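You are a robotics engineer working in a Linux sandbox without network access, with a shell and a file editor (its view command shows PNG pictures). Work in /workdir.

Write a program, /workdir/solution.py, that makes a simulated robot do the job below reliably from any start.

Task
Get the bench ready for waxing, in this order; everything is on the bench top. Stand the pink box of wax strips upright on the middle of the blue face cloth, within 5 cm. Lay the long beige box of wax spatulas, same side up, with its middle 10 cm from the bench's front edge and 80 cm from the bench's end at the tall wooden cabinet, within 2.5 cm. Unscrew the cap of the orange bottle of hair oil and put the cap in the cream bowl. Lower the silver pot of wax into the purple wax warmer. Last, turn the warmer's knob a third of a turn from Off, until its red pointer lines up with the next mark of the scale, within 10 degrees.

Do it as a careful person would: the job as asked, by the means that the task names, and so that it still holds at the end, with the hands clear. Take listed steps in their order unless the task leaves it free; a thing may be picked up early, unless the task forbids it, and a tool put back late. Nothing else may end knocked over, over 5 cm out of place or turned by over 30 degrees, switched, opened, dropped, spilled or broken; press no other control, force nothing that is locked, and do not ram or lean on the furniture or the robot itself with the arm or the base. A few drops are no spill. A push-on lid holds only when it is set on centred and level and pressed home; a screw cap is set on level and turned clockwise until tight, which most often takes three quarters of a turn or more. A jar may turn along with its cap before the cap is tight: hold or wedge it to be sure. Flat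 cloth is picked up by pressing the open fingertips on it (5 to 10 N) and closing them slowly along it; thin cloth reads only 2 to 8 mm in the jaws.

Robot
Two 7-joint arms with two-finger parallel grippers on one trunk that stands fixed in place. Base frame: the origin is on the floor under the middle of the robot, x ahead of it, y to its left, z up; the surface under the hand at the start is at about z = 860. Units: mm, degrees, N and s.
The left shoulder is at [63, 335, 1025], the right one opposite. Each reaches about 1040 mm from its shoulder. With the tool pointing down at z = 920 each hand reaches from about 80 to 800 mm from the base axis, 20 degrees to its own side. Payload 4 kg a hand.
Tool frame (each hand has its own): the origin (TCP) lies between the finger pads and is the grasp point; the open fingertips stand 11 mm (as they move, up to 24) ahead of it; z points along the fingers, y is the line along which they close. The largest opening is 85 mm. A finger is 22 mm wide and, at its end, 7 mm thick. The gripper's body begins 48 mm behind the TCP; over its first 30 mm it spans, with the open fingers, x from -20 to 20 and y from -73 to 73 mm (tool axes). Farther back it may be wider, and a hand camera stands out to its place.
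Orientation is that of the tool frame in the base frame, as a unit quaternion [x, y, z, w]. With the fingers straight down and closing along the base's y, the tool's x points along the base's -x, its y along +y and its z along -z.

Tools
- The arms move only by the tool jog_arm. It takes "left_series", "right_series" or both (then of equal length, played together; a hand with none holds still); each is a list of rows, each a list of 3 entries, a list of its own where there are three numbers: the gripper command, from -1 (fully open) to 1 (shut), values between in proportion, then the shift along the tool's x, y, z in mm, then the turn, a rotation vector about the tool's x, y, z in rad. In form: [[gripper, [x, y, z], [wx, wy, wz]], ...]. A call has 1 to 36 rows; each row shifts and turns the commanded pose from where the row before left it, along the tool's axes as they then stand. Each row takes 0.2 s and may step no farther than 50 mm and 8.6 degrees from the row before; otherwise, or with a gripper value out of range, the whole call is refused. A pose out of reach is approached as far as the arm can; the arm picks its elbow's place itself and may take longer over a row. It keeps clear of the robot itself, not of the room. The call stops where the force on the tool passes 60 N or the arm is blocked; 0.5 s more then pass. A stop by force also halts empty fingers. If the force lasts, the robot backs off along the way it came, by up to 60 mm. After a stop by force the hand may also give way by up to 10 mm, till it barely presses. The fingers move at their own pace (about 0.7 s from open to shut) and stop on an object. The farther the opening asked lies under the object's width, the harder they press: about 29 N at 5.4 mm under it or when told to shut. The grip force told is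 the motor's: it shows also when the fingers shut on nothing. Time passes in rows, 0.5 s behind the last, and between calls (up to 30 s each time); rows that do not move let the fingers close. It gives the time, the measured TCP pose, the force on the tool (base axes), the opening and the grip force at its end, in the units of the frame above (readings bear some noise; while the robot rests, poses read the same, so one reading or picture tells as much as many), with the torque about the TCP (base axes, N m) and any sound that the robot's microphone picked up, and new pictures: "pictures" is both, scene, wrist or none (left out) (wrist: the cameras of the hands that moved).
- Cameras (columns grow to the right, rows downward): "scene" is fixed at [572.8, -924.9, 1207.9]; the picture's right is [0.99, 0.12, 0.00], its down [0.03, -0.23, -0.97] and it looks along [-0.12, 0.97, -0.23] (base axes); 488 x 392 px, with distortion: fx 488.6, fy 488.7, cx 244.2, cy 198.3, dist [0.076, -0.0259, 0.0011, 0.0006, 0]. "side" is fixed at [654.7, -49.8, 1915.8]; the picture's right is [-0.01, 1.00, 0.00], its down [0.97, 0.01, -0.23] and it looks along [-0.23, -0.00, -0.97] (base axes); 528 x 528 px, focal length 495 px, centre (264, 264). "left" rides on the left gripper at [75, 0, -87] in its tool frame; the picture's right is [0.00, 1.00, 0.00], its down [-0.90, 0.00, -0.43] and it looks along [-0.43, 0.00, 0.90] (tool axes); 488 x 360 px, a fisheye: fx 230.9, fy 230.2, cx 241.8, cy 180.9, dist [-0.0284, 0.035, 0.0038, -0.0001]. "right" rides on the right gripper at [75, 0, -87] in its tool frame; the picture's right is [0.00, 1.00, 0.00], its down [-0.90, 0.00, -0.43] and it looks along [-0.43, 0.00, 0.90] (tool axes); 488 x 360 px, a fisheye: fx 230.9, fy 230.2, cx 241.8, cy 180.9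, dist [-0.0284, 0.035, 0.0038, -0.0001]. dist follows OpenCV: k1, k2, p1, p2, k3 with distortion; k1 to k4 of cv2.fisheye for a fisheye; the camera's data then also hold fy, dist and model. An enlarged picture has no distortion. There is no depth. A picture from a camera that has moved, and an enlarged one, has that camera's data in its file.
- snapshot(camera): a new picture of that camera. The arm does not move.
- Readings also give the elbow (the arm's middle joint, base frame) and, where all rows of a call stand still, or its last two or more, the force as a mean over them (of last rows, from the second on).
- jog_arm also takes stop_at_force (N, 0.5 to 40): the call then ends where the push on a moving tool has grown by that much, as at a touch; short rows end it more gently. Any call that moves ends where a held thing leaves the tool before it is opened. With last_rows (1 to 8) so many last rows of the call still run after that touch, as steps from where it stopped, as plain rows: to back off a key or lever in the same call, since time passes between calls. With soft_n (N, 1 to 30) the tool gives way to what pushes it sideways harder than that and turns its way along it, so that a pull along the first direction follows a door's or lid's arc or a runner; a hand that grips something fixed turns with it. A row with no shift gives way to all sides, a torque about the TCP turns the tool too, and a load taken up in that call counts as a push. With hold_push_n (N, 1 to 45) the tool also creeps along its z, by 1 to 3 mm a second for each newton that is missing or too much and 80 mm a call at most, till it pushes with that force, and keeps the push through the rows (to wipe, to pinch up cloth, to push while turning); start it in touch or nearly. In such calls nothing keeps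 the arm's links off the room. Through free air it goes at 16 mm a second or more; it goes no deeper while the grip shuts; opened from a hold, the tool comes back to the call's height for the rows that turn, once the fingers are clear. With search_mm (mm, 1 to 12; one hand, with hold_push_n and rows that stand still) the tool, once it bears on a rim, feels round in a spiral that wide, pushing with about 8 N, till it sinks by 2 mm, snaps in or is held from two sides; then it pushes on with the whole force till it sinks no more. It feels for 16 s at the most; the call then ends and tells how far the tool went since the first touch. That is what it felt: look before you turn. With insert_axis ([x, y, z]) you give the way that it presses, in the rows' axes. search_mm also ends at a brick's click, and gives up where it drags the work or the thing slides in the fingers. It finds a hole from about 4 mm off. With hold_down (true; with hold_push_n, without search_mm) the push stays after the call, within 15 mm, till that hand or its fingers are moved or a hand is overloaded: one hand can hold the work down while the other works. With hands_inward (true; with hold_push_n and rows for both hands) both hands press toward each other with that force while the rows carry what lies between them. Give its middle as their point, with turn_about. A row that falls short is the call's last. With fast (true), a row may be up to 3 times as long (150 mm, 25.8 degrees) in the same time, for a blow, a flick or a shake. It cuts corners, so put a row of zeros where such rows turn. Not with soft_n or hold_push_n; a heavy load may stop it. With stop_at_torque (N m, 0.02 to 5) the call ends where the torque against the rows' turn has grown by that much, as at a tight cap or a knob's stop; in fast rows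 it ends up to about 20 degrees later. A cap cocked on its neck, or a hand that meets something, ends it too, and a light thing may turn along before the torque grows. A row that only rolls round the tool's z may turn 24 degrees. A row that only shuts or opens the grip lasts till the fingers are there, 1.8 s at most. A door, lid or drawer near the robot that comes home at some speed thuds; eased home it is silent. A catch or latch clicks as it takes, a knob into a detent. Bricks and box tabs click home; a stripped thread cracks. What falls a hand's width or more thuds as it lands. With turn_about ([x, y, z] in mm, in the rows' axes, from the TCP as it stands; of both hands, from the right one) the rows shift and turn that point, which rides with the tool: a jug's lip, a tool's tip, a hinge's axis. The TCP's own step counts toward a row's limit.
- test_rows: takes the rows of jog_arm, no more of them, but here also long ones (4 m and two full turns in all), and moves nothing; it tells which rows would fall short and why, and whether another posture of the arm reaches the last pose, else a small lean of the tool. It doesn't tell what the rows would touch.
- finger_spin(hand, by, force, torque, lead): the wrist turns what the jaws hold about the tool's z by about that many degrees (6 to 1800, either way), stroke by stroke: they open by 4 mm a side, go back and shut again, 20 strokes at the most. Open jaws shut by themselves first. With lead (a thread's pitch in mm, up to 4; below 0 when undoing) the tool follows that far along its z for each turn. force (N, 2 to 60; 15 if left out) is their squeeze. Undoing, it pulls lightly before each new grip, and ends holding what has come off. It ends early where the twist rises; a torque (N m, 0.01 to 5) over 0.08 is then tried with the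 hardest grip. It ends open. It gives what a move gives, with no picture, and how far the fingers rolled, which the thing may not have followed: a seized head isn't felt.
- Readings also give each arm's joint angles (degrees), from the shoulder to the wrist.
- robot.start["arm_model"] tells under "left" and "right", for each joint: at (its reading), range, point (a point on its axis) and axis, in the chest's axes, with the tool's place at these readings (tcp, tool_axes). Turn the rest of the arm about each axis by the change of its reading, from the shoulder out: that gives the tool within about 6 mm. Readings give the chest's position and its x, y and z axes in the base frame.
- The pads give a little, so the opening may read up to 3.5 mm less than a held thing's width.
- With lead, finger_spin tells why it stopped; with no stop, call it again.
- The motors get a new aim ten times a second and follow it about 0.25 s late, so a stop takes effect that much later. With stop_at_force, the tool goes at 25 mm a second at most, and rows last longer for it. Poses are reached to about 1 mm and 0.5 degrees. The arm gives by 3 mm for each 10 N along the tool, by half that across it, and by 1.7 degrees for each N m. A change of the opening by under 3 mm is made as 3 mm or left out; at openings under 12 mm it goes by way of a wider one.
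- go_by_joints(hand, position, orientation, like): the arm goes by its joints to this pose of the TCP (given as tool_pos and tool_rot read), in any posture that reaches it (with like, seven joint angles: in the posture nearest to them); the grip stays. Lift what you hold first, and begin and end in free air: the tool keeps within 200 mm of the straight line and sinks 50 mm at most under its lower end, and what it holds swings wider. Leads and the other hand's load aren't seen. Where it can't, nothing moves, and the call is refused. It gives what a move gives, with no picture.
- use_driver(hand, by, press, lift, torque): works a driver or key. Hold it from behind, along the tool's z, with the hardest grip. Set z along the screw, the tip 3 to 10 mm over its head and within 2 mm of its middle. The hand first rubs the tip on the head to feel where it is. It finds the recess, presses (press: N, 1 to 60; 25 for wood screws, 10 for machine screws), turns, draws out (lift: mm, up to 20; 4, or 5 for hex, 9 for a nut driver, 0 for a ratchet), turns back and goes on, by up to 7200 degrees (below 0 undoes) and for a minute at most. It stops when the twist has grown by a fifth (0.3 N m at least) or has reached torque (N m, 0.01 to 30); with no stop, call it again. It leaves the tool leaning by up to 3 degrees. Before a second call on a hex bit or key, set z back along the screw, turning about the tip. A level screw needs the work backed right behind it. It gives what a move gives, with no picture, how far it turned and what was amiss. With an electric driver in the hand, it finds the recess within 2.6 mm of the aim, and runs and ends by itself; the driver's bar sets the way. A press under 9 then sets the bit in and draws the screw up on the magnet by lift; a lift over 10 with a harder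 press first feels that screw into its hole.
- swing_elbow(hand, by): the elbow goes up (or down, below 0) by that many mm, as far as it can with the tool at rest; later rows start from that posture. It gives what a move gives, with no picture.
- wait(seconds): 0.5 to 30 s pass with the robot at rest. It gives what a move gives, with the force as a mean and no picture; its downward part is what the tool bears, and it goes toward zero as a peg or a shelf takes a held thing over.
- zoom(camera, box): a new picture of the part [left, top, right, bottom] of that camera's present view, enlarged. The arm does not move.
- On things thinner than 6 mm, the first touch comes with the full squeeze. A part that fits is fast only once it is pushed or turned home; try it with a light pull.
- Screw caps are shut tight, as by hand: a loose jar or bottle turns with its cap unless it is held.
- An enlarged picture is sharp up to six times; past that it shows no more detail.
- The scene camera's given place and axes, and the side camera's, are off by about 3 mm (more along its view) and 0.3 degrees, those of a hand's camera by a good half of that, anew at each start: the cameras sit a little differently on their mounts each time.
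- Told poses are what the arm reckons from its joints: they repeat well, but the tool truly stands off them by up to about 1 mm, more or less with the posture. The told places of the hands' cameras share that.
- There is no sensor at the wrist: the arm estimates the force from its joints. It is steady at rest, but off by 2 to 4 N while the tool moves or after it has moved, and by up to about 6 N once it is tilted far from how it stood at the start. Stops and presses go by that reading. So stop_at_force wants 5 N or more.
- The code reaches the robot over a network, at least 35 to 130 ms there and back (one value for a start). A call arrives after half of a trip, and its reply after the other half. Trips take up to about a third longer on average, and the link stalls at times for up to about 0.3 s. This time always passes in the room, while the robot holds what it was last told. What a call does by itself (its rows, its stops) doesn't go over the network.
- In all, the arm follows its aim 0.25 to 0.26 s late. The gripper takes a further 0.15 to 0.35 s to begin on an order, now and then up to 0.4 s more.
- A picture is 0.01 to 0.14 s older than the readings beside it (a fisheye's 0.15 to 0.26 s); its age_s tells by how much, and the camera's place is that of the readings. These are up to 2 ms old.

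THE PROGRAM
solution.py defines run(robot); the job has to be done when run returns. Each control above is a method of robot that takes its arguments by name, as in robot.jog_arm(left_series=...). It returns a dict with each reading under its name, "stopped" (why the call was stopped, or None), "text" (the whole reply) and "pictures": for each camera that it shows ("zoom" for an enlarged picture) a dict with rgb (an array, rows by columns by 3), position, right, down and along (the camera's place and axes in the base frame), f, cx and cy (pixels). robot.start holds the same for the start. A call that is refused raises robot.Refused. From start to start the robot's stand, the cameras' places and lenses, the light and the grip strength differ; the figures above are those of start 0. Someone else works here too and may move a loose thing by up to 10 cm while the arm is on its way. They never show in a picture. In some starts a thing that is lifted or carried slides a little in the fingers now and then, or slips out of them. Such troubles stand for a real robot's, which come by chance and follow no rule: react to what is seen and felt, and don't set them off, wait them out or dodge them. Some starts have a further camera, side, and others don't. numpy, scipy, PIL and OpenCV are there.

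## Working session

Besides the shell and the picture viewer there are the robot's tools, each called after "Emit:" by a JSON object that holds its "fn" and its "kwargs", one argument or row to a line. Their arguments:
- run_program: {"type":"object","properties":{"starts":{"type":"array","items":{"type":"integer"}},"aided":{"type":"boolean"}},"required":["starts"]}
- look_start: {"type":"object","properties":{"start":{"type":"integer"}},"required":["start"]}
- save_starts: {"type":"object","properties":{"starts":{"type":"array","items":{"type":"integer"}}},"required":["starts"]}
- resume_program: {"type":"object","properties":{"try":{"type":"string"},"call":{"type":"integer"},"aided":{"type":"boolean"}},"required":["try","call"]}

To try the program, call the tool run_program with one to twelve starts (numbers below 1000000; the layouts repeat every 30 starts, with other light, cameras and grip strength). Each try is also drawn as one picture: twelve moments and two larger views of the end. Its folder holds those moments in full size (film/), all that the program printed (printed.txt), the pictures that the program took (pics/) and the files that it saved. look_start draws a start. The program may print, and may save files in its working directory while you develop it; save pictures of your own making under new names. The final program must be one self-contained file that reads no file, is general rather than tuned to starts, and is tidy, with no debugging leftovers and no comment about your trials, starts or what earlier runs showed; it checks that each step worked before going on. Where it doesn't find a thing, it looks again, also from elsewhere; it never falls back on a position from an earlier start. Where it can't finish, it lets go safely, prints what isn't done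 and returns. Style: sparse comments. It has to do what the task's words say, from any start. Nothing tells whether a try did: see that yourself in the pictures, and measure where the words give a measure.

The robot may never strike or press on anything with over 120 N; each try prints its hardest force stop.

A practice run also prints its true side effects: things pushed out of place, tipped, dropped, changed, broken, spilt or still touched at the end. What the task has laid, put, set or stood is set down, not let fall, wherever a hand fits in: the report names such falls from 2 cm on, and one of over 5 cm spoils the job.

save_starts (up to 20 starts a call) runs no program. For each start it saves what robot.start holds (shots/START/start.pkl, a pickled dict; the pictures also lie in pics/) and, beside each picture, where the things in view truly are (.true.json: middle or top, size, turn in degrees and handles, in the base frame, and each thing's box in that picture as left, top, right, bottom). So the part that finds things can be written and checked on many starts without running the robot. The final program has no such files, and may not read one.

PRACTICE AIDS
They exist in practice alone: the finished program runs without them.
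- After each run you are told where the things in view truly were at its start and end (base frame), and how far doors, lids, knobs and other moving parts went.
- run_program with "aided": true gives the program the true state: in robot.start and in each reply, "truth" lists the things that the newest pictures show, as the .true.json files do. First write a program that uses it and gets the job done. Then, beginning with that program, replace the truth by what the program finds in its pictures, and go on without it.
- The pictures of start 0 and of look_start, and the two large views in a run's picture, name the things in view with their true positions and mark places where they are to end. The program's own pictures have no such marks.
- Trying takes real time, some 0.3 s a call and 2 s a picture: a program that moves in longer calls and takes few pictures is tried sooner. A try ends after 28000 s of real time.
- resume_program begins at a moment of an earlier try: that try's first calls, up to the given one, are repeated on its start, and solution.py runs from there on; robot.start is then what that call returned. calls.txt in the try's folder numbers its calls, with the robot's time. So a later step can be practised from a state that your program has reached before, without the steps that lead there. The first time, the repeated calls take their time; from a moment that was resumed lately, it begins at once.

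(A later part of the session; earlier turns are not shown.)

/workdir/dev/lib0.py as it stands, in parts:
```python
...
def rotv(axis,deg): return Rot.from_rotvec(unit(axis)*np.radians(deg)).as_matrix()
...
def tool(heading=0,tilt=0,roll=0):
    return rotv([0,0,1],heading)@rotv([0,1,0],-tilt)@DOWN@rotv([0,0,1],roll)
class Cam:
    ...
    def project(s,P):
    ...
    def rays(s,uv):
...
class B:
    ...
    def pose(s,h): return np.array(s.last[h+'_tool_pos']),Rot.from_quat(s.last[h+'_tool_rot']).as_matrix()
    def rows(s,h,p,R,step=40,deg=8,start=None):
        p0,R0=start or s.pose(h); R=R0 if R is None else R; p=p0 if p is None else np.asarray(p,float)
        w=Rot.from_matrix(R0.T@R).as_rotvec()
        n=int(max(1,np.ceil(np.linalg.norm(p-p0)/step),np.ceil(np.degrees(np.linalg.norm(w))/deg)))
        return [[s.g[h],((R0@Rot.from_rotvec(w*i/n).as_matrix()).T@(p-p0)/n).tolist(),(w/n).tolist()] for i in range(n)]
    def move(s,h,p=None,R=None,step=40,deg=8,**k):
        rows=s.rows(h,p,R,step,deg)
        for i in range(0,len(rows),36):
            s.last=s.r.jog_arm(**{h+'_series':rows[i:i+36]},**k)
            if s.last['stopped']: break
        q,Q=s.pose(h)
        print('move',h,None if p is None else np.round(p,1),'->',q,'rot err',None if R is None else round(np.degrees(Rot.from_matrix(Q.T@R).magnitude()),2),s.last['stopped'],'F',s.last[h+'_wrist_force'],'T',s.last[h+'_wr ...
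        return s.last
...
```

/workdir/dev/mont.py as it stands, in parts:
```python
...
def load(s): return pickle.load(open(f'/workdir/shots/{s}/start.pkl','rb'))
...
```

```bash
cd /workdir; python3 - <<'E'
import pickle,numpy as np
for s in range(0,40):
    d=pickle.load(open(f'shots/{s}/start.pkl','rb'))
    print(s,np.round(d['left_joint angles']).astype(int),np.round(d['right_joint angles']).astype(int),np.round(d['left_tool_rot'],2),np.round(d['right_tool_rot'],2))
E
cat > dev/shelf.py <<'E'
import sys; sys.path.insert(0,'/workdir/dev')
from lib0 import *
np.set_printoptions(precision=1,suppress=True)
def tri(obs):
    A=np.zeros((3,3)); b=np.zeros(3)
    for c,uv,off in obs:
        d=c.rays(np.array(uv,float)); M=np.eye(3)-np.outer(d,d); A+=M; b+=M@(c.pos-off)
    return np.linalg.solve(A,b)
L=lambda s,c:Cam(pickle.load(open(f'/workdir/shots/{s}/start.pkl','rb'))['pictures'][c])
# shelf front-left corner
print('shelf',tri([(L(0,'scene'),(408,25),np.array([0,0,0])),(L(26,'scene'),(290,845-784),np.array([50,50,0])),(L(39,'scene'),(1298-976,838-784),np.array([100,0,0])),(L(3,'scene'),(370,425-392),np.array([50,50,0]))]))
print('fridge top',tri([(L(0,'scene'),(336,107),np.array([0,0,0])),(L(3,'scene'),(311,487-392),np.array([50,50,0])),(L(5,'scene'),(838-488,462-392),np.array([100,0,0]))]))
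E
python3 dev/shelf.py
```

```text
0 [ 31  25  -7  56   3 100 143] [-49  22 -91  82  22  98 140] [ 0.  1. -0.  0.] [0. 1. 0. 0.]
1 [ 32  13 -10  72   2  95 138] [126 -17  89  80  18 100 146] [0. 1. 0. 0.] [0. 1. 0. 0.]
2 [ 30   5  -2  68   0 106 147] [-35  15 -70  79  14  95 148] [-0.  1.  0.  0.] [0. 1. 0. 0.]
3 [ 27   6  -9  80   1  93 144] [ 28   1  -1  76   0 103 151] [ 0.  1. -0.  0.] [0. 1. 0. 0.]
4 [ 39  11   1  74   0  94 141] [ 91  -8  55  76   7 108 146] [0. 1. 0. 0.] [0. 1. 0. 0.]
5 [ 38   9   1  77   0  94 143] [ 83  -9  48  76   7 110 147] [-0.  1.  0. -0.] [-0.  1. -0.  0.]
6 [ 27   4  -6  78   0  98 147] [ 32   6  -1  68   0 106 147] [ 0.  1.  0. -0.] [0. 1. 0. 0.]
7 [ 38  12  -3  73   1  95 140] [ 82  -8  47  83   6 103 146] [0. 1. 0. 0.] [0. 1. 0. 0.]
8 [ 36   8  -1  78   0  94 144] [ 92 -13  68  85  12 100 157] [0. 1. 0. 0.] [0. 1. 0. 0.]
9 [ 40  17  -3  55   1 108 138] [-45  21 -88  81  22  97 141] [ 0.  1. -0.  0.] [0. 1. 0. 0.]
10 [ 26   4  -8  78   1  98 147] [ 34   7  -1  80   0  93 145] [0. 1. 0. 0.] [0. 1. 0. 0.]
11 [ 37  10  -1  76   0  94 142] [ -8  13 -38  75   8  94 151] [0. 1. 0. 0.] [0. 1. 0. 0.]
12 [ 41  13   2  72   0  95 140] [132 -19  91  78  19 101 143] [0. 1. 0. 0.] [0. 1. 0. 0.]
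13 [ 29  24  -9  57   4 100 143] [121 -33  79  80  33 104 145] [ 0.  1.  0. -0.] [0. 1. 0. 0.]
14 [ 34   6   1  72   0 102 147] [ 33   5   0  77   0  98 147] [0. 1. 0. 0.] [0. 1. 0. 0.]
15 [ 32   9  -6  77   1  94 142] [-34  16 -69  79  14  95 147] [-0.  1.  0.  0.] [-0.  1.  0.  0.]
16 [ 42  14   2  71   0  95 140] [125 -30  72  86  29 102 130] [0. 1. 0. 0.] [0. 1. 0. 0.]
17 [ 17   7 -20  80   2  93 143] [ 34   0   5  78   0 102 152] [0. 1. 0. 0.] [0. 1. 0. 0.]
18 [ 29   8  -8  70   1 102 144] [130 -30  72  80  30 107 130] [0. 1. 0. 0.] [0. 1. 0. 0.]
19 [ 30   7  -6  75   1  98 144] [-32  16 -67  78  14  95 147] [ 0.  1. -0. -0.] [-0.  1.  0.  0.]
20 [ 34   6   0  72   0 101 146] [-14  13 -46  76   9  94 150] [0. 1. 0. 0.] [0. 1. 0. 0.]
21 [ 19   7 -18  80   2  93 143] [ 22   7 -14  80   2  93 144] [0. 1. 0. 0.] [0. 1. 0. 0.]
22 [ 27   8 -10  69   1 103 143] [-23  14 -55  77  11  94 150] [0. 1. 0. 0.] [0. 1. 0. 0.]
23 [ 30   7  -6  79   1  94 144] [-31  16 -67  78  15  95 146] [0. 1. 0. 0.] [0. 1. 0. 0.]
24 [ 36  12  -2  65   0 104 142] [-37  16 -72  80  15  95 147] [0. 1. 0. 0.] [0. 1. 0. 0.]
25 [ 22   3  -9  70   0 108 150] [-35  17 -73  79  17  96 145] [ 0.  1.  0. -0.] [ 0.  1. -0.  0.]
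26 [ 36   9  -1  78   0  94 143] [ 40  -1  12  77   0 104 152] [ 0.  1.  0. -0.] [0. 1. 0. 0.]
27 [ 30   2   0  77   0 101 150] [ 14   7 -24  80   3  93 143] [0. 1. 0. 0.] [0. 1. 0. 0.]
28 [ 32   9  -7  77   1  94 142] [120 -13  89  77  14 103 152] [0. 1. 0. 0.] [0. 1. 0. 0.]
29 [ 36  11  -3  75   0  94 141] [ 11   2  -1  78   0 100 168] [0. 1. 0. 0.] [0. 1. 0. 0.]
30 [ 39  14  -2  71   1  95 139] [ 75 -11  40  80   8 108 147] [0. 1. 0. 0.] [0. 1. 0. 0.]
31 [ 36   9  -1  77   0  94 143] [100 -11  76  81  11 102 158] [0. 1. 0. 0.] [0. 1. 0. 0.]
32 [ 26   4  -7  72   1 103 147] [ 30   7  -6  80   1  93 144] [0. 1. 0. 0.] [0. 1. 0. 0.]
33 [ 28   7  -8  74   1  98 144] [ 32   2   1  73   0 105 150] [0. 1. 0. 0.] [0. 1. 0. 0.]
34 [ 39  12  -1  73   0  95 140] [ 86 -12  47  80  10 108 143] [0. 1. 0. 0.] [ 0.  1. -0. -0.]
35 [ 41  13   1  73   0  95 140] [ 76 -10  42  76   7 111 147] [0. 1. 0. 0.] [0. 1. 0. 0.]
36 [ 32   6  -2  74   0 100 146] [ 29   5  -4  71   0 104 148] [0. 1. 0. 0.] [-0.  1. -0. -0.]
37 [ 42  11   4  74  -1  94 142] [-21  14 -54  77  11  95 149] [0. 1. 0. 0.] [0. 1. 0. 0.]
38 [ 40  14  -2  71   0  95 139] [101 -11  76  78  11 104 158] [0. 1. 0. 0.] [ 0.  1. -0.  0.]
39 [ 31   7  -6  79   1  94 144] [-31  16 -67  78  15  95 146] [0. 1. 0. 0.] [-0.  1.  0.  0.]
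shelf [ 821.9  440.7 1337.4]
fridge top [ 663.5  456.9 1143.6]
```

```bash
cd /workdir; cat > dev/kin.py <<'E'
import sys; sys.path.insert(0,'/workdir/dev')
from lib0 import *
from scipy.optimize import least_squares
np.set_printoptions(precision=0,suppress=True,linewidth=200)
class Kin:
    def __init__(s,start,h):
        m=start['arm_model'][h]; s.at=np.array(m['at']); s.rng=np.array(m['range']); s.pt=np.array(m['point']); s.ax=np.array(m['axis']); s.tcp=np.array(m['tcp']); s.R=np.array(m['tool_axes']).T
        s.o=np.array(start['chest position'])
    def fk(s,q):
        R=np.eye(3); t=np.zeros(3); pts=[]
        for i in range(7):
            pts.append(R@s.pt[i]+t+s.o)
            Q=rotv(s.ax[i],q[i]-s.at[i]); t=t+R@(s.pt[i]-Q@s.pt[i]); R=R@Q
        return R@s.tcp+t+s.o,R@s.R,pts
    def ik(s,p,R,q0):
        mid=s.rng.mean(1); half=(s.rng[:,1]-s.rng[:,0])/2
        def f(q):
            a,A,pts=s.fk(q)
            return np.r_[a-p,Rot.from_matrix(A.T@R).as_rotvec()*300,0.5*((q-mid)/half)**3,(pts[3][2]-1450)*0.001]
        r=least_squares(f,np.clip(q0,s.rng[:,0]+1,s.rng[:,1]-1),bounds=(s.rng[:,0],s.rng[:,1]))
        return r.x,np.linalg.norm(r.fun[:6]),s.fk(r.x)[2][3]
if __name__=='__main__':
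    st=pickle.load(open('/workdir/shots/0/start.pkl','rb'))
    K={h:Kin(st,h) for h in('left','right')}
    print(K['right'].fk([17.5,34.0,-33.4,108.5,109.1,52.0,54.0])[:2])
    def t(n,h,p,R,q0):
        for o in ([0,0,0],[100,0,0],[50,100,0]):
            q,e,el=K[h].ik(np.array(p,float)+o,R,np.array(q0,float)); print(n,h,o,q,round(e,1),el)
    t('strips','left',[340,70,995],tool(0,0,-90),[30,10,0,90,0,80,50])
    t('cloth','left',[361,349,1000],tool(0,0,-90),[30,10,0,90,0,80,50])
    t('spat','right',[380,-120,895],tool(0,0,-90),[30,10,0,90,0,80,50])
    t('spatg','right',[320,-300,895],tool(0,0,-90),[30,10,0,90,0,80,50])
    for hd in (-60,-75,-90):
        t(f'hold{hd}','left',[480,-320,920],tool(hd,55,0),[50,40,0,100,90,40,50])
        t(f'hold{hd}b','left',[480,-320,920],tool(hd,55,0),[50,40,0,100,-90,40,-50])
    for h in('left','right'):
        t('pot',h,[485,0,920],tool(0,50,180),[30,10,0,120,0,40,0])
        t('potin',h,[735,-40,1040],tool(0,50,180),[30,10,0,90,0,40,0])
    for a in(-30,0,30):
        t(f'knob{a}','right',[695,-40,905],rotv([1,0,0],a)@tool(0,42,0),[17,34,-33,108,109,52,54])
E
python3 dev/kin.py
```

```text
(array([ 642.,  -59., 1001.]), array([[-0., -0.,  1.],
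       [ 0.,  1.,  0.],
       [-1.,  0., -0.]]))
strips left [0, 0, 0] [ 35.  14. -10. 101.   2.  66.  45.] 0.0 [ 143.  278. 1434.]
strips left [100, 0, 0] [33. 23. -2. 87.  1. 70. 55.] 0.0 [ 202.  246. 1412.]
strips left [50, 100, 0] [  9.  12. -21. 103.   5.  65.  59.] 0.0 [ 148.  322. 1436.]
cloth left [0, 0, 0] [-59.   7. -60. 112.   7.  65.  86.] 0.0 [  77.  375. 1443.]
cloth left [100, 0, 0] [-28.  18. -33.  96.  11.  68.  82.] 0.0 [ 172.  396. 1425.]
cloth left [50, 100, 0] [-59.  18. -52. 101.  15.  68.  92.] 0.0 [ 119.  443. 1426.]
spat right [0, 0, 0] [ 70.  27.  51. 113. -26.  53. -96.] 0.0 [ 134. -150. 1398.]
spat right [100, 0, 0] [ 50.  34.  37.  96. -23.  58. -96.] 0.0 [ 216. -153. 1373.]
spat right [50, 100, 0] [  66.   37.   42.   93.  -27.   61. -106.] 0.0 [ 169. -100. 1360.]
spatg right [0, 0, 0] [ -14.    9.  -23.  131.    5.   41. -102.] 0.0 [ 119. -351. 1441.]
spatg right [100, 0, 0] [ 30.  20.  33. 116. -15.  48. -79.] 0.0 [ 193. -261. 1418.]
spatg right [50, 100, 0] [ 62.  20.  50. 121. -21.  48. -89.] 0.0 [ 139. -201. 1417.]
hold-60 left [0, 0, 0] [ 33.  53. -39.  89. 127.  21.  77.] 0.0 [ 341.  153. 1283.]
hold-60 left [100, 0, 0] [ 38.  53. -18.  74.  97.  -0. 100.] 0.0 [ 327.  125. 1277.]
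hold-60 left [50, 100, 0] [ 12.  56. -55.  98. 132.  23.  86.] 0.0 [ 398.  265. 1267.]
hold-60b left [0, 0, 0] [  74.   48.   32.   91. -124.   24.  -69.] 0.0 [ 151.   27. 1302.]
hold-60b left [100, 0, 0] [ 44.  52.  -7.  75. -94.   6. -75.] 0.0 [ 303.  104. 1283.]
hold-60b left [50, 100, 0] [  62.   43.   28.  100. -124.   32.  -56.] 0.0 [ 204.   77. 1328.]
hold-75 left [0, 0, 0] [ 27.  55. -41.  85. 113.   3. 105.] 0.0 [ 368.  183. 1271.]
hold-75 left [100, 0, 0] [ 49.  55.  14.  68.  93. -35.  97.] 0.0 [ 293.   74. 1264.]
hold-75 left [50, 100, 0] [ 12.  53. -45.  92. 110.  -3. 116.] 0.0 [ 389.  270. 1280.]
hold-75b left [0, 0, 0] [  45.   47.   -6.   86. -102.   19.  -59.] 0.0 [ 281.  114. 1310.]
hold-75b left [100, 0, 0] [ 41.  55.  -1.  68. -75.  27. -85.] 0.0 [ 322.  107. 1267.]
hold-75b left [50, 100, 0] [ 31.  45. -10.  93. -97.  25. -53.] 0.0 [ 316.  184. 1325.]
hold-90 left [0, 0, 0] [ 49.  51.  11.  76.  94. -43. 109.] 0.0 [ 280.   85. 1287.]
hold-90 left [100, 0, 0] [ 44.  61.  17.  54. 101. -54.  95.] 0.0 [ 331.   77. 1224.]
hold-90 left [50, 100, 0] [ 36.  49.   7.  82.  98. -49. 116.] 0.0 [ 319.  148. 1301.]
hold-90b left [0, 0, 0] [ 41.  51.  -4.  76. -76.  35. -73.] 0.0 [ 312.  119. 1288.]
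hold-90b left [100, 0, 0] [ 37.  61.   1.  54. -65.  47. -88.] 0.0 [ 355.  110. 1229.]
hold-90b left [50, 100, 0] [ 29.  49.  -6.  82. -74.  42. -66.] 0.0 [ 341.  182. 1301.]
pot left [0, 0, 0] [102.  45.  63. 119.  19.   6. -77.] 0.0 [   8.   34. 1319.]
pot left [100, 0, 0] [ 83.  45.  53. 108.  21.   5. -72.] 0.0 [ 106.   31. 1317.]
pot left [50, 100, 0] [ 28.  29. -21. 126. -71. -44.  38.] 0.0 [ 240.  241. 1394.]
potin left [0, 0, 0] [ 45.  41.  10.  68.  40.  37. -65.] 0.0 [ 259.  137. 1341.]
potin left [100, 0, 0] [ 37.  54.   7.  42.  30.  45. -49.] 0.0 [ 336.  132. 1272.]
potin left [50, 100, 0] [ 33.  39.   8.  72.  38.  29. -56.] 0.0 [ 285.  191. 1352.]
pot right [0, 0, 0] [102.  45.  63. 119.  19.   6. -77.] 0.0 [   8.  -34. 1319.]
pot right [100, 0, 0] [ 83.  45.  53. 108.  21.   5. -72.] 0.0 [ 106.  -31. 1317.]
pot right [50, 100, 0] [ 85.  45.  39.  97.  42.  24. -97.] 0.0 [  94.  -31. 1319.]
potin right [0, 0, 0] [ 41.  35.  13.  80.  40.  27. -63.] 0.0 [ 245. -175. 1369.]
potin right [100, 0, 0] [ 30.  47.   5.  57.  33.  35. -48.] 0.0 [ 327. -180. 1314.]
potin right [50, 100, 0] [ 41.  49.   7.  53.  36.  43. -58.] 0.0 [ 301. -125. 1302.]
knob-30 right [0, 0, 0] [ 42.  52.  -2.  73.  63.  57. 111.] 0.0 [ 308. -110. 1284.]
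knob-30 right [100, 0, 0] [ 35.  63.  -6.  49.  61.  61. 126.] 0.0 [ 369. -119. 1218.]
knob-30 right [50, 100, 0] [ 46.  68.  -1.  36.  53.  70. 129.] 0.0 [ 334.  -52. 1181.]
knob0 right [0, 0, 0] [30. 42. -7. 89. 68. 29. 91.] 0.0 [ 306. -196. 1339.]
knob0 right [100, 0, 0] [ 20.  53. -18.  67.  62.  36. 110.] 0.0 [ 375. -220. 1281.]
knob0 right [50, 100, 0] [ 34.  54. -12.  63.  57.  42. 105.] 0.0 [ 345. -147. 1273.]
knob30 right [0, 0, 0] [ -6.  49. -46. 101. 124.  24.  39.] 0.0 [ 374. -371. 1302.]
knob30 right [100, 0, 0] [  7.  51. -21.  81.  71.   4.  86.] 0.0 [ 382. -298. 1294.]
knob30 right [50, 100, 0] [27. 48. -5. 82. 94.  3. 47.] 0.0 [ 340. -192. 1307.]
```

```bash
cd /workdir; cat > dev/lib1.py <<'E'
SIGN={'left':1,'right':-1}
UP=np.array([0,0,1.])
def orient(psi,heading=0,tilt=0):
    h=np.radians(heading)
    return rotv([np.sin(h),-np.cos(h),0],tilt)@rotv([0,0,1],psi)@np.diag([1.,-1,-1])
def split(R):
    z=R[:,2]; t=np.arccos(np.clip(-z[2],-1,1)); a=np.array([z[1],-z[0],0]); sw=a/(np.linalg.norm(a)+1e-12)*t
    x=Rot.from_rotvec(-sw).apply(R[:,0]); return sw,np.degrees(np.arctan2(x[1],x[0]))
def wrap(a,mid=0,per=360): return (a-mid+per/2)%per-per/2+mid
class C(B):
    def __init__(s,robot):
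        B.__init__(s,robot); s.T={}; s.upd(robot.start)
    def upd(s,r):
        for t in r.get('truth') or []:
            o=s.T.get(t['name'])
            if o and 'centre' in t and 'centre' in o and np.linalg.norm(np.subtract(t['centre'],o['centre']))>3: print('   truth change',t['name'],o['centre'],'->',t['centre'],t.get('yaw'),t.get('tilt'),'t',r.get('t'))
            s.T[t['name']]=t
    def az(s,h,p): return np.degrees(np.arctan2(p[1]-335*SIGN[h],p[0]-60))
    def path(s,h,p,R,speed,spin):
        p0,R0=s.pose(h); p=p0 if p is None else np.asarray(p,float); R=R0 if R is None else R
        s0,a0=split(R0); s1,a1=split(R)
        a0=wrap(a0,s.az(h,p0)-SIGN[h]*20); a1=wrap(a1,s.az(h,p)-SIGN[h]*20)
        n=int(np.ceil(max(np.linalg.norm(p-p0)/speed,(abs(a1-a0)+np.degrees(np.linalg.norm(s1-s0)))/spin)/0.2+1e-6))
        v=np.ones(n) if n<2 else np.r_[0.5,np.ones(n-1),0.5]
        u=np.cumsum(v)/v.sum()
        return [(p0+(p-p0)*k,Rot.from_rotvec(s0+(s1-s0)*k).as_matrix()@orient(a0+(a1-a0)*k)) for k in u]
    def play(s,h,poses,tag='',**k):
        p0,R0=s.pose(h); rows=[]
        for p,R in poses:
            rows.append([s.g[h],(R0.T@(p-p0)).tolist(),Rot.from_matrix(R0.T@R).as_rotvec().tolist()]); p0,R0=p,R
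        for i in range(0,len(rows),36):
            s.last=s.r.jog_arm(**{h+'_series':rows[i:i+36]},**k)
            if s.last['stopped']: break
        s.say(h,tag,p0,R0); return s.last
    def say(s,h,tag,p0=None,R0=None):
        q,Q=s.pose(h); L=s.last
        extra=[l for l in L['text'].split('\n') if not l.startswith(('t:','left_','right_','chest','left joints','right joints'))]
        print(f"{L['t']:.1f} {tag} {h[0]}",q,'' if p0 is None else f"err {np.round(q-p0,1)} {np.degrees(Rot.from_matrix(Q.T@R0).magnitude()):.1f}",L['stopped'] or '','F',L[h+'_wrist_force'],'T',L[h+'_wrist_torque'],'w',L[h+'_grip_width'],L[h+'_finger_force'],'J',np.round(L[h+'_joint angles']).astype(int),*extra)
    def go(s,h,p=None,R=None,speed=200,spin=40,tag='',**k): return s.play(h,s.path(h,p,R,speed,spin),tag,**k)
    def by(s,h,d,**k): return s.go(h,s.pose(h)[0]+d,**k)
    def grip(s,h,w):
        s.g[h]=float(np.clip(1-2*w/85,-1,1)); s.last=s.r.jog_arm(**{h+'_series':[[s.g[h],[0,0,0],[0,0,0]]]*3}); s.say(h,f'grip {w}')
    def keep(s,name,pic):
        s.n+=1; pickle.dump({'pic':pic,'T':dict(s.T),'state':{k:v for k,v in s.last.items() if k not in('pictures',)}},open(f'{name}.pkl','wb'))
    def snap(s,c,name=None):
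        r=s.r.snapshot(camera=c); pic=r['pictures'][c]; s.upd(r)
        if name: s.keep(name,pic)
        return Cam(pic)
    def zoom(s,c,cam,P,half,name=None):
        u=cam.project(P); r=half/np.linalg.norm(np.asarray(P)-cam.pos)*cam.f[0]; H,W=cam.rgb.shape[:2]
        box=[int(max(0,u[0]-r)),int(max(0,u[1]-r)),int(min(W,u[0]+r)),int(min(H,u[1]+r))]
        if box[2]-box[0]<10 or box[3]-box[1]<10: return
        pic=s.r.zoom(camera=c,box=box)['pictures']['zoom']
        if name: s.keep(name,pic)
        return Cam(pic)
    def at(s,n):
        t=s.T[n]; return np.array(t.get('centre') or t['top'],float)
def dirv(a): return np.array([np.cos(np.radians(a)),np.sin(np.radians(a)),0])
def atz(p,z): return np.array([p[0],p[1],z],float)
E
cat > dev/e2.py <<'E'
def run(robot):
    b=C(robot); L,Rr='left','right'
    for h in(L,Rr):
        R=orient(0,0,28); p=[330,230*SIGN[h],1200]
        b.last=robot.go_by_joints(hand=h,position=p,orientation=Rot.from_matrix(R).as_quat().tolist(),like=[20,0,0,100,0,60,0]); b.say(h,'survey',np.array(p),R)
    b.snap(L,'surveyL'); b.snap(Rr,'surveyR')
    off=b.at('grooming bench front')-[345,-470,860]
    b.T.setdefault('lather bowl',{'centre':list(off+[450,-450,883])})
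    def hover(h,name,z,mid,tag):
        for i in range(3):
            c=b.at(name); R=orient(wrap(b.T[name]['yaw'],mid,180))
            b.go(h,atz(c,z),R,tag='hover'); b.snap(h,f'{tag}_hover{i}')
            if np.linalg.norm(b.at(name)-c)<4: return c,R
    # strips
    cl=b.at('face cloth')
    b.go(L,atz(cl+[100,30,0],1180),orient(-90),tag='cloth'); b.snap(L,'cloth')
    c,R=hover(L,'wax strips box',1090,-90,'strips')
    b.go(L,atz(c,990),speed=80,tag='down'); b.snap(L,'strips_down')
    b.grip(L,27); b.by(L,[0,0,25],speed=60,tag='lift'); b.snap(L,'strips_held')
    b.go(L,atz(cl,1015),speed=120,tag='carry'); b.snap(L,'strips_carried')
    b.go(L,atz(cl,985),speed=25,stop_at_force=6,tag='set'); b.grip(L,85); b.by(L,[0,0,110],tag='up'); b.snap(L,'strips_set')
    # spatulas
    c,R=hover(Rr,'wax spatulas box',1060,90,'spat')
    b.go(Rr,atz(c,895),speed=80,tag='down'); b.snap(Rr,'spat_down')
    b.grip(Rr,42); b.by(Rr,[0,0,25],speed=60,tag='lift'); b.snap(Rr,'spat_held')
    g=off+[320,-300,0]
    b.go(Rr,atz(g,920),orient(90),speed=120,tag='carry'); b.snap(Rr,'spat_carried')
    b.go(Rr,atz(g,885),speed=25,stop_at_force=6,tag='set'); b.grip(Rr,70); b.by(Rr,[0,0,200],tag='up'); b.grip(Rr,85); b.snap(Rr,'spat_set')
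    # bottle
    b.go(Rr,atz(b.at('lather bowl'),1100),orient(90),tag='bowl'); b.snap(Rr,'bowl')
    for i in range(3):
        c=b.at('hair oil bottle'); b.go(Rr,atz(c,1110),orient(90),tag='hover'); b.snap(Rr,f'cap_hover{i}')
        if np.linalg.norm(b.at('hair oil bottle')-c)<4: break
    b.go(Rr,atz(c+[-50,-100,0],1150),orient(0),tag='aside')
    R=orient(90,-90,55)
    for i in range(3):
        c=b.at('hair oil bottle'); p=atz(c,922)
        b.go(L,p-R[:,2]*110+[0,0,150],R,tag='pre'); b.snap(L,f'hold_high{i}'); b.go(L,p-R[:,2]*110,R,tag='pre'); b.snap(L,f'hold_pre{i}')
        if np.linalg.norm(b.at('hair oil bottle')-c)<4: break
    b.go(L,p,R,speed=80,tag='in'); b.snap(L,'hold_in'); b.grip(L,0); b.snap(L,'hold_shut'); b.snap('scene')
    b.go(Rr,atz(c,1090),orient(0),tag='hover'); cam=b.snap(Rr,'cap_held'); b.zoom(Rr,cam,atz(c,1020),35,'cap_held_z')
    b.grip(Rr,50); b.go(Rr,atz(c,1026),orient(0),speed=60,tag='down'); b.snap(Rr,'cap_down'); b.snap('scene')
    for i in range(3):
        b.last=robot.finger_spin(hand=Rr,by=-900,force=25,torque=1.5,lead=-3); b.say(Rr,'spin'); b.say(L,'holder')
        b.snap(Rr,f'cap_spun{i}'); b.snap('scene')
        if b.last['right_finger_force']>5: break
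    b.g[Rr]=1-2*25/85
    b.by(Rr,[0,0,35],speed=30,tag='liftcap'); b.snap(Rr,'cap_up'); b.snap('scene')
    b.grip(L,85); b.go(L,p-R[:,2]*110,R,speed=100,tag='out'); b.by(L,[0,0,150]); b.snap(L,'bottle_open'); b.go(L,[330,230,1200],orient(0,0,28),tag='park')
    w=b.at('lather bowl'); b.go(Rr,atz(w,1060),speed=120,tag='tobowl'); b.snap(Rr,'bowl_held'); w=b.at('lather bowl')
    b.go(Rr,atz(w,930),speed=100,tag='down'); b.snap(Rr,'bowl_low'); b.go(Rr,atz(w,875),speed=25,stop_at_force=6,tag='set'); b.snap('scene')
    b.grip(Rr,40); b.by(Rr,[0,0,100],speed=100); b.grip(Rr,85); b.snap(Rr,'bowl_done'); b.go(Rr,atz(w,1120))
    # pot
    wm=b.at('wax warmer')
    R=orient(15,15,45)
    b.go(Rr,atz(wm-dirv(15)*68,1100),R,tag='warmer'); cam=b.snap(Rr,'warmer'); b.zoom(Rr,cam,atz(wm,960),95,'warmer_z')
    for i in range(3):
        c=b.at('wax pot'); a=b.T['wax pot']['yaw']+90; R=orient(a,a,45); mid=c+dirv(a)*17
        p=atz(mid-dirv(a)*68,916)-R[:,2]*7
        b.go(Rr,p+[0,0,150],R,tag='pre'); b.snap(Rr,f'pot_high{i}'); b.go(Rr,p+[0,0,60],R,tag='pre'); cam=b.snap(Rr,f'pot_pre{i}'); b.zoom(Rr,cam,atz(c,918),85,f'pot_pre{i}_z')
        if np.linalg.norm(b.at('wax pot')-c)<4: break
    b.grip(Rr,45); b.go(Rr,p,R,speed=60,tag='in'); b.snap(Rr,'pot_in'); b.grip(Rr,0); b.snap(Rr,'pot_shut'); b.snap('scene')
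    b.by(Rr,[0,0,20],speed=30,tag='lift'); b.last=robot.wait(seconds=1); b.say(Rr,'weigh'); b.snap(Rr,'pot_held'); print(b.T['wax pot']); b.snap('scene')
    rel=R.T@(atz(mid,918)-p)
    b.by(Rr,[0,0,105],speed=60,tag='lift'); R=orient(15,15,45)
    b.go(Rr,atz(wm,1040)-R@rel,R,speed=80,tag='carry'); cam=b.snap(Rr,'pot_over'); b.zoom(Rr,cam,atz(wm,990),95,'pot_over_z'); print(b.T['wax pot']); b.snap('scene')
    b.go(Rr,atz(wm,970)-R@rel,R,speed=25,stop_at_force=8,tag='lower'); b.snap(Rr,'pot_down'); print(b.T['wax pot']); b.snap('scene')
    b.grip(Rr,45); b.by(Rr,[-40,0,80],speed=80); b.grip(Rr,85); cam=b.snap(Rr,'pot_done'); b.zoom(Rr,cam,atz(wm,970),95,'pot_done_z')
    # knob
    k=b.at('wax warmer dial'); R=orient(180,0,42)
    b.go(Rr,k+[-100,0,220],R,tag='knobhigh'); b.snap(Rr,'knob_high')
    b.go(Rr,k+[-60,0,40],R,tag='knobpre'); cam=b.snap(Rr,'knob_pre'); b.zoom(Rr,cam,k,50,'knob_pre_z')
    b.grip(Rr,40); p=k+[-17,0,9]
    b.go(Rr,p+[-20,0,0],R,speed=50); cam=b.snap(Rr,'knob_near'); b.zoom(Rr,cam,k,40,'knob_near_z')
    b.go(Rr,p,R,speed=25,stop_at_force=6,tag='knobin'); cam=b.snap(Rr,'knob_in'); b.zoom(Rr,cam,k,40,'knob_in_z'); b.snap('scene')
    def turn(a0,a1):
        n=int(np.ceil(abs(a1-a0)/4))
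        b.play(Rr,[(k+rotv([1,0,0],a)@(p-k),rotv([1,0,0],a)@R) for a in np.linspace(a0,a1,n+1)[1:]],tag=f'turn {a1}')
    a=0
    for i in range(3):
        turn(a,-20); b.grip(Rr,20); turn(-20,20); a=20; b.grip(Rr,40); cam=b.snap(Rr,f'knob_t{i}'); b.zoom(Rr,cam,k,40,f'knob_t{i}_z'); print(b.T['wax warmer dial']['now']); b.snap('scene')
    turn(a,0); b.by(Rr,[-40,0,30],speed=60); b.by(Rr,[-40,0,200])
E
cat dev/lib0.py dev/lib1.py dev/e2.py > solution.py
```

```text
(no output)
```

Emit:
{"fn": "run_program", "kwargs": {
  "starts": [0],
  "aided": true
}}

```text
start 0: the program crashed; ended at 174 s after 129 calls; force stops 0; side effects: none; picture: runs/004_start0/film.png
truly, at the start (base frame, mm): wax strips box middle [340.0, 70.0, 935.0], turned -90.0 degrees; face cloth middle [361.0, 349.0, 863.0], its own corners [[206.0, 508.0, 863.0], [203.0, 205.0, 863.0], [507.0, 197.0, 863.0], [509.0, 499.0, 866.0]], 100% lying open; wax spatulas box middle [380.0, -120.0, 885.0], turned -90.0 degrees; grooming bench front top [345.0, -470.0, 860.0], turned -90.0 degrees; hair oil bottle middle [480.0, -320.0, 940.0], turned -90.0 degrees; wax pot middle [532.0, 0.0, 889.0], turned -90.0 degrees; wax warmer top [800.0, -40.0, 920.0], turned -90.0 degrees; wax warmer dial middle [706.0, -40.0, 895.0], turned to 0.0 degrees (shut 0.0, open 240.0); hair oil bottle cap middle [480.0, -320.0, 1015.0], turned -90.0 degrees; hair piece middle [572.0, 187.0, 863.0], its own corners [[535.0, 308.0, 863.0], [541.0, 67.0, 863.0], [601.0, 66.0, 864.0], [596.0, 307.0, 863.0]], 100% lying open; lather bowl middle [450.0, -450.0, 883.0], turned -90.0 degrees; steam nozzle middle [788.0, 140.0, 1079.0], turned to -0.0 degrees (shut 0.0, open 40.0); steamer water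 tank middle [728.0, 139.0, 927.0], turned -90.0 degrees; eye serum bottle cap middle [550.0, 350.0, 945.0], turned -90.0 degrees; beauty fridge door middle [662.0, 374.0, 1031.0], turned to 0.0 degrees (shut 0.0, open 110.0); eye serum bottle middle [550.0, 350.0, 905.0], turned -90.0 degrees
truly, at the end (base frame, mm): wax strips box middle [361.0, 348.0, 940.0], turned -90.0 degrees; face cloth middle [361.0, 349.0, 863.0], its own corners [[206.0, 508.0, 863.0], [203.0, 205.0, 863.0], [507.0, 197.0, 863.0], [509.0, 499.0, 866.0]], 100% lying open; wax spatulas box middle [321.0, -301.0, 885.0], turned -90.0 degrees; grooming bench front top [345.0, -470.0, 860.0], turned -90.0 degrees; hair oil bottle middle [479.0, -320.0, 940.0], turned -90.0 degrees; wax pot middle [532.0, 0.0, 889.0], turned -90.0 degrees; wax warmer top [800.0, -40.0, 920.0], turned -90.0 degrees; wax warmer dial middle [706.0, -40.0, 895.0], turned to 0.0 degrees (shut 0.0, open 240.0); lather bowl middle [451.0, -448.0, 883.0], turned -90.0 degrees; hair oil bottle cap middle [454.0, -446.0, 874.0], turned -52.0 degrees; heated hair roller middle [600.0, -500.0, 891.0], turned -90.0 degrees; roller set switch middle [720.0, -363.0, 883.0], turned to -8.0 degrees (shut -8.0, open 8.0); eye serum bottle cap middle [550.0, 350.0, 945.0], turned -90.0 degrees; left glasses arm middle [565.0, -635.0, 869.0], turned to -0.0 degrees (shut 0.0, open 88.0); right glasses arm middle [566.0, -643.0, 873.0], turned to -0.0 degrees (shut 0.0, open 88.0); pair of glasses middle [560.0, -640.0, 866.0], turned -78.0 degrees
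truly, parts that move: wax warmer dial turns from 0 (shut) to 240 (open) degrees: 0 at the start, 0 to 0 on the way, 0 at the end; steam nozzle turns from 0 (shut) to 40 (open) degrees: -0 at the start, -0 to -0 on the way, -0 at the end; beauty fridge door turns from 0 (shut) to 110 (open) degrees: 0 at the start, 0 to 0 on the way, 0 at the end; face roller stone turns from 0 (shut) to 360 (open) degrees: 7.1 at the start, 7.1 to 7.1 on the way, 7.1 at the end; beauty fridge switch turns from -8 (shut) to 8 (open) degrees: -8 at the start, -8 to -8 on the way, -8 at the end; left glasses arm turns from 0 (shut) to 88 (open) degrees: -0 at the start, -0 to -0 on the way, -0 at the end; roller set switch turns from -8 (shut) to 8 (open) degrees: -8 at the start, -8 to -8 on the way, -8 at the end; roller set lid turns from 0 (shut) to 85 (open) degrees: -0 at the start, -0 to -0 on the way, -0 at the end
.3  -33.4] 64.6  F [0.0, 2.0, 2.4] T [-0.27, -0.21, 0.12] w 84.8 0.0 J [ -50   63 -128   94   62  118  175] right hand out of reach, approached as far as the arm can: row 1 (row 1: joint 6, 7 at its end (1 is at the shoulder); short by 8.0 mm and 7.0 degrees)
167.7 knobpre r [ 438.8 -380.6 1080.2] err [-207.2 -340.6  145.2] 65.4  F [-0.2, 1.7, 2.9] T [-0.42, -0.23, 0.11] w 84.8 0.0 J [ -50   63 -129   95   62  117  176] right hand out of reach, approached as far as the arm can: row 1 (row 1: joint 6, 7 at its end (1 is at the shoulder); short by 9.0 mm and 7.0 degrees)
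169.6 grip 40 r [ 438.8 -380.6 1080.2]   F [-0.2, 1.7, 2.9] T [-0.41, -0.25, 0.1] w 40.0 0.0 J [ -50   63 -129   95   62  117  176]
171.2  r [ 437.5 -378.6 1078.2] err [-231.5 -338.6  174.2] 66.0  F [0.1, 1.0, 3.0] T [-0.08, -0.05, -0.01] w 40.0 0.0 J [ -50   63 -129   96   62  117  175] right hand out of reach, approached as far as the arm can: row 1 (row 1: joint 6, 7 at its end (1 is at the shoulder); short by 9.0 mm and 6.0 degrees)
173.9 knobin r [ 436.5 -373.9 1073.9] err [-252.5 -333.9  169.9] 67.3  F [-1.1, 2.4, 2.6] T [-0.35, -0.16, -0.04] w 39.5 0.1 J [ -49   64 -130   97   63  117  175] right hand out of reach, approached as far as the arm can: row 1 (row 1: joint 6, 7 at its end (1 is at the shoulder); short by 4.0 mm and 3.0 degrees)
Traceback (most recent call last):
  File "solution.py", line 215, in run
    turn(a,-20); b.grip(Rr,20); turn(-20,20); a=20; b.grip(Rr,40); cam=b.snap(Rr,f'knob_t{i}'); b.zoom(Rr,cam,k,40,f'knob_t{i}_z'); print(b.T['wax warmer dial']['now']); b.snap('scene')
    ~~~~^^^^^^^
  File "solution.py", line 212, in turn
    b.play(Rr,[(k+rotv([1,0,0],a)@(p-k),rotv([1,0,0],a)@R) for a in np.linspace(a0,a1,n+1)[1:]],tag=f'turn {a1}')
    ~~~~~~^^^^^^^^^^^^^^^^^^^^^^^^^^^^^^^^^^^^^^^^^^^^^^^^^^^^^^^^^^^^^^^^^^^^^^^^^^^^^^^^^^^^^^^^^^^^^^^^^^^^^^^
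  File "solution.py", line 107, in play
    s.last=s.r.jog_arm(**{h+'_series':rows[i:i+36]},**k)
           ~~~~~~~~~~~^^^^^^^^^^^^^^^^^^^^^^^^^^^^^^^^^^
Refused: row 1 steps farther than a row can; nothing moved
```

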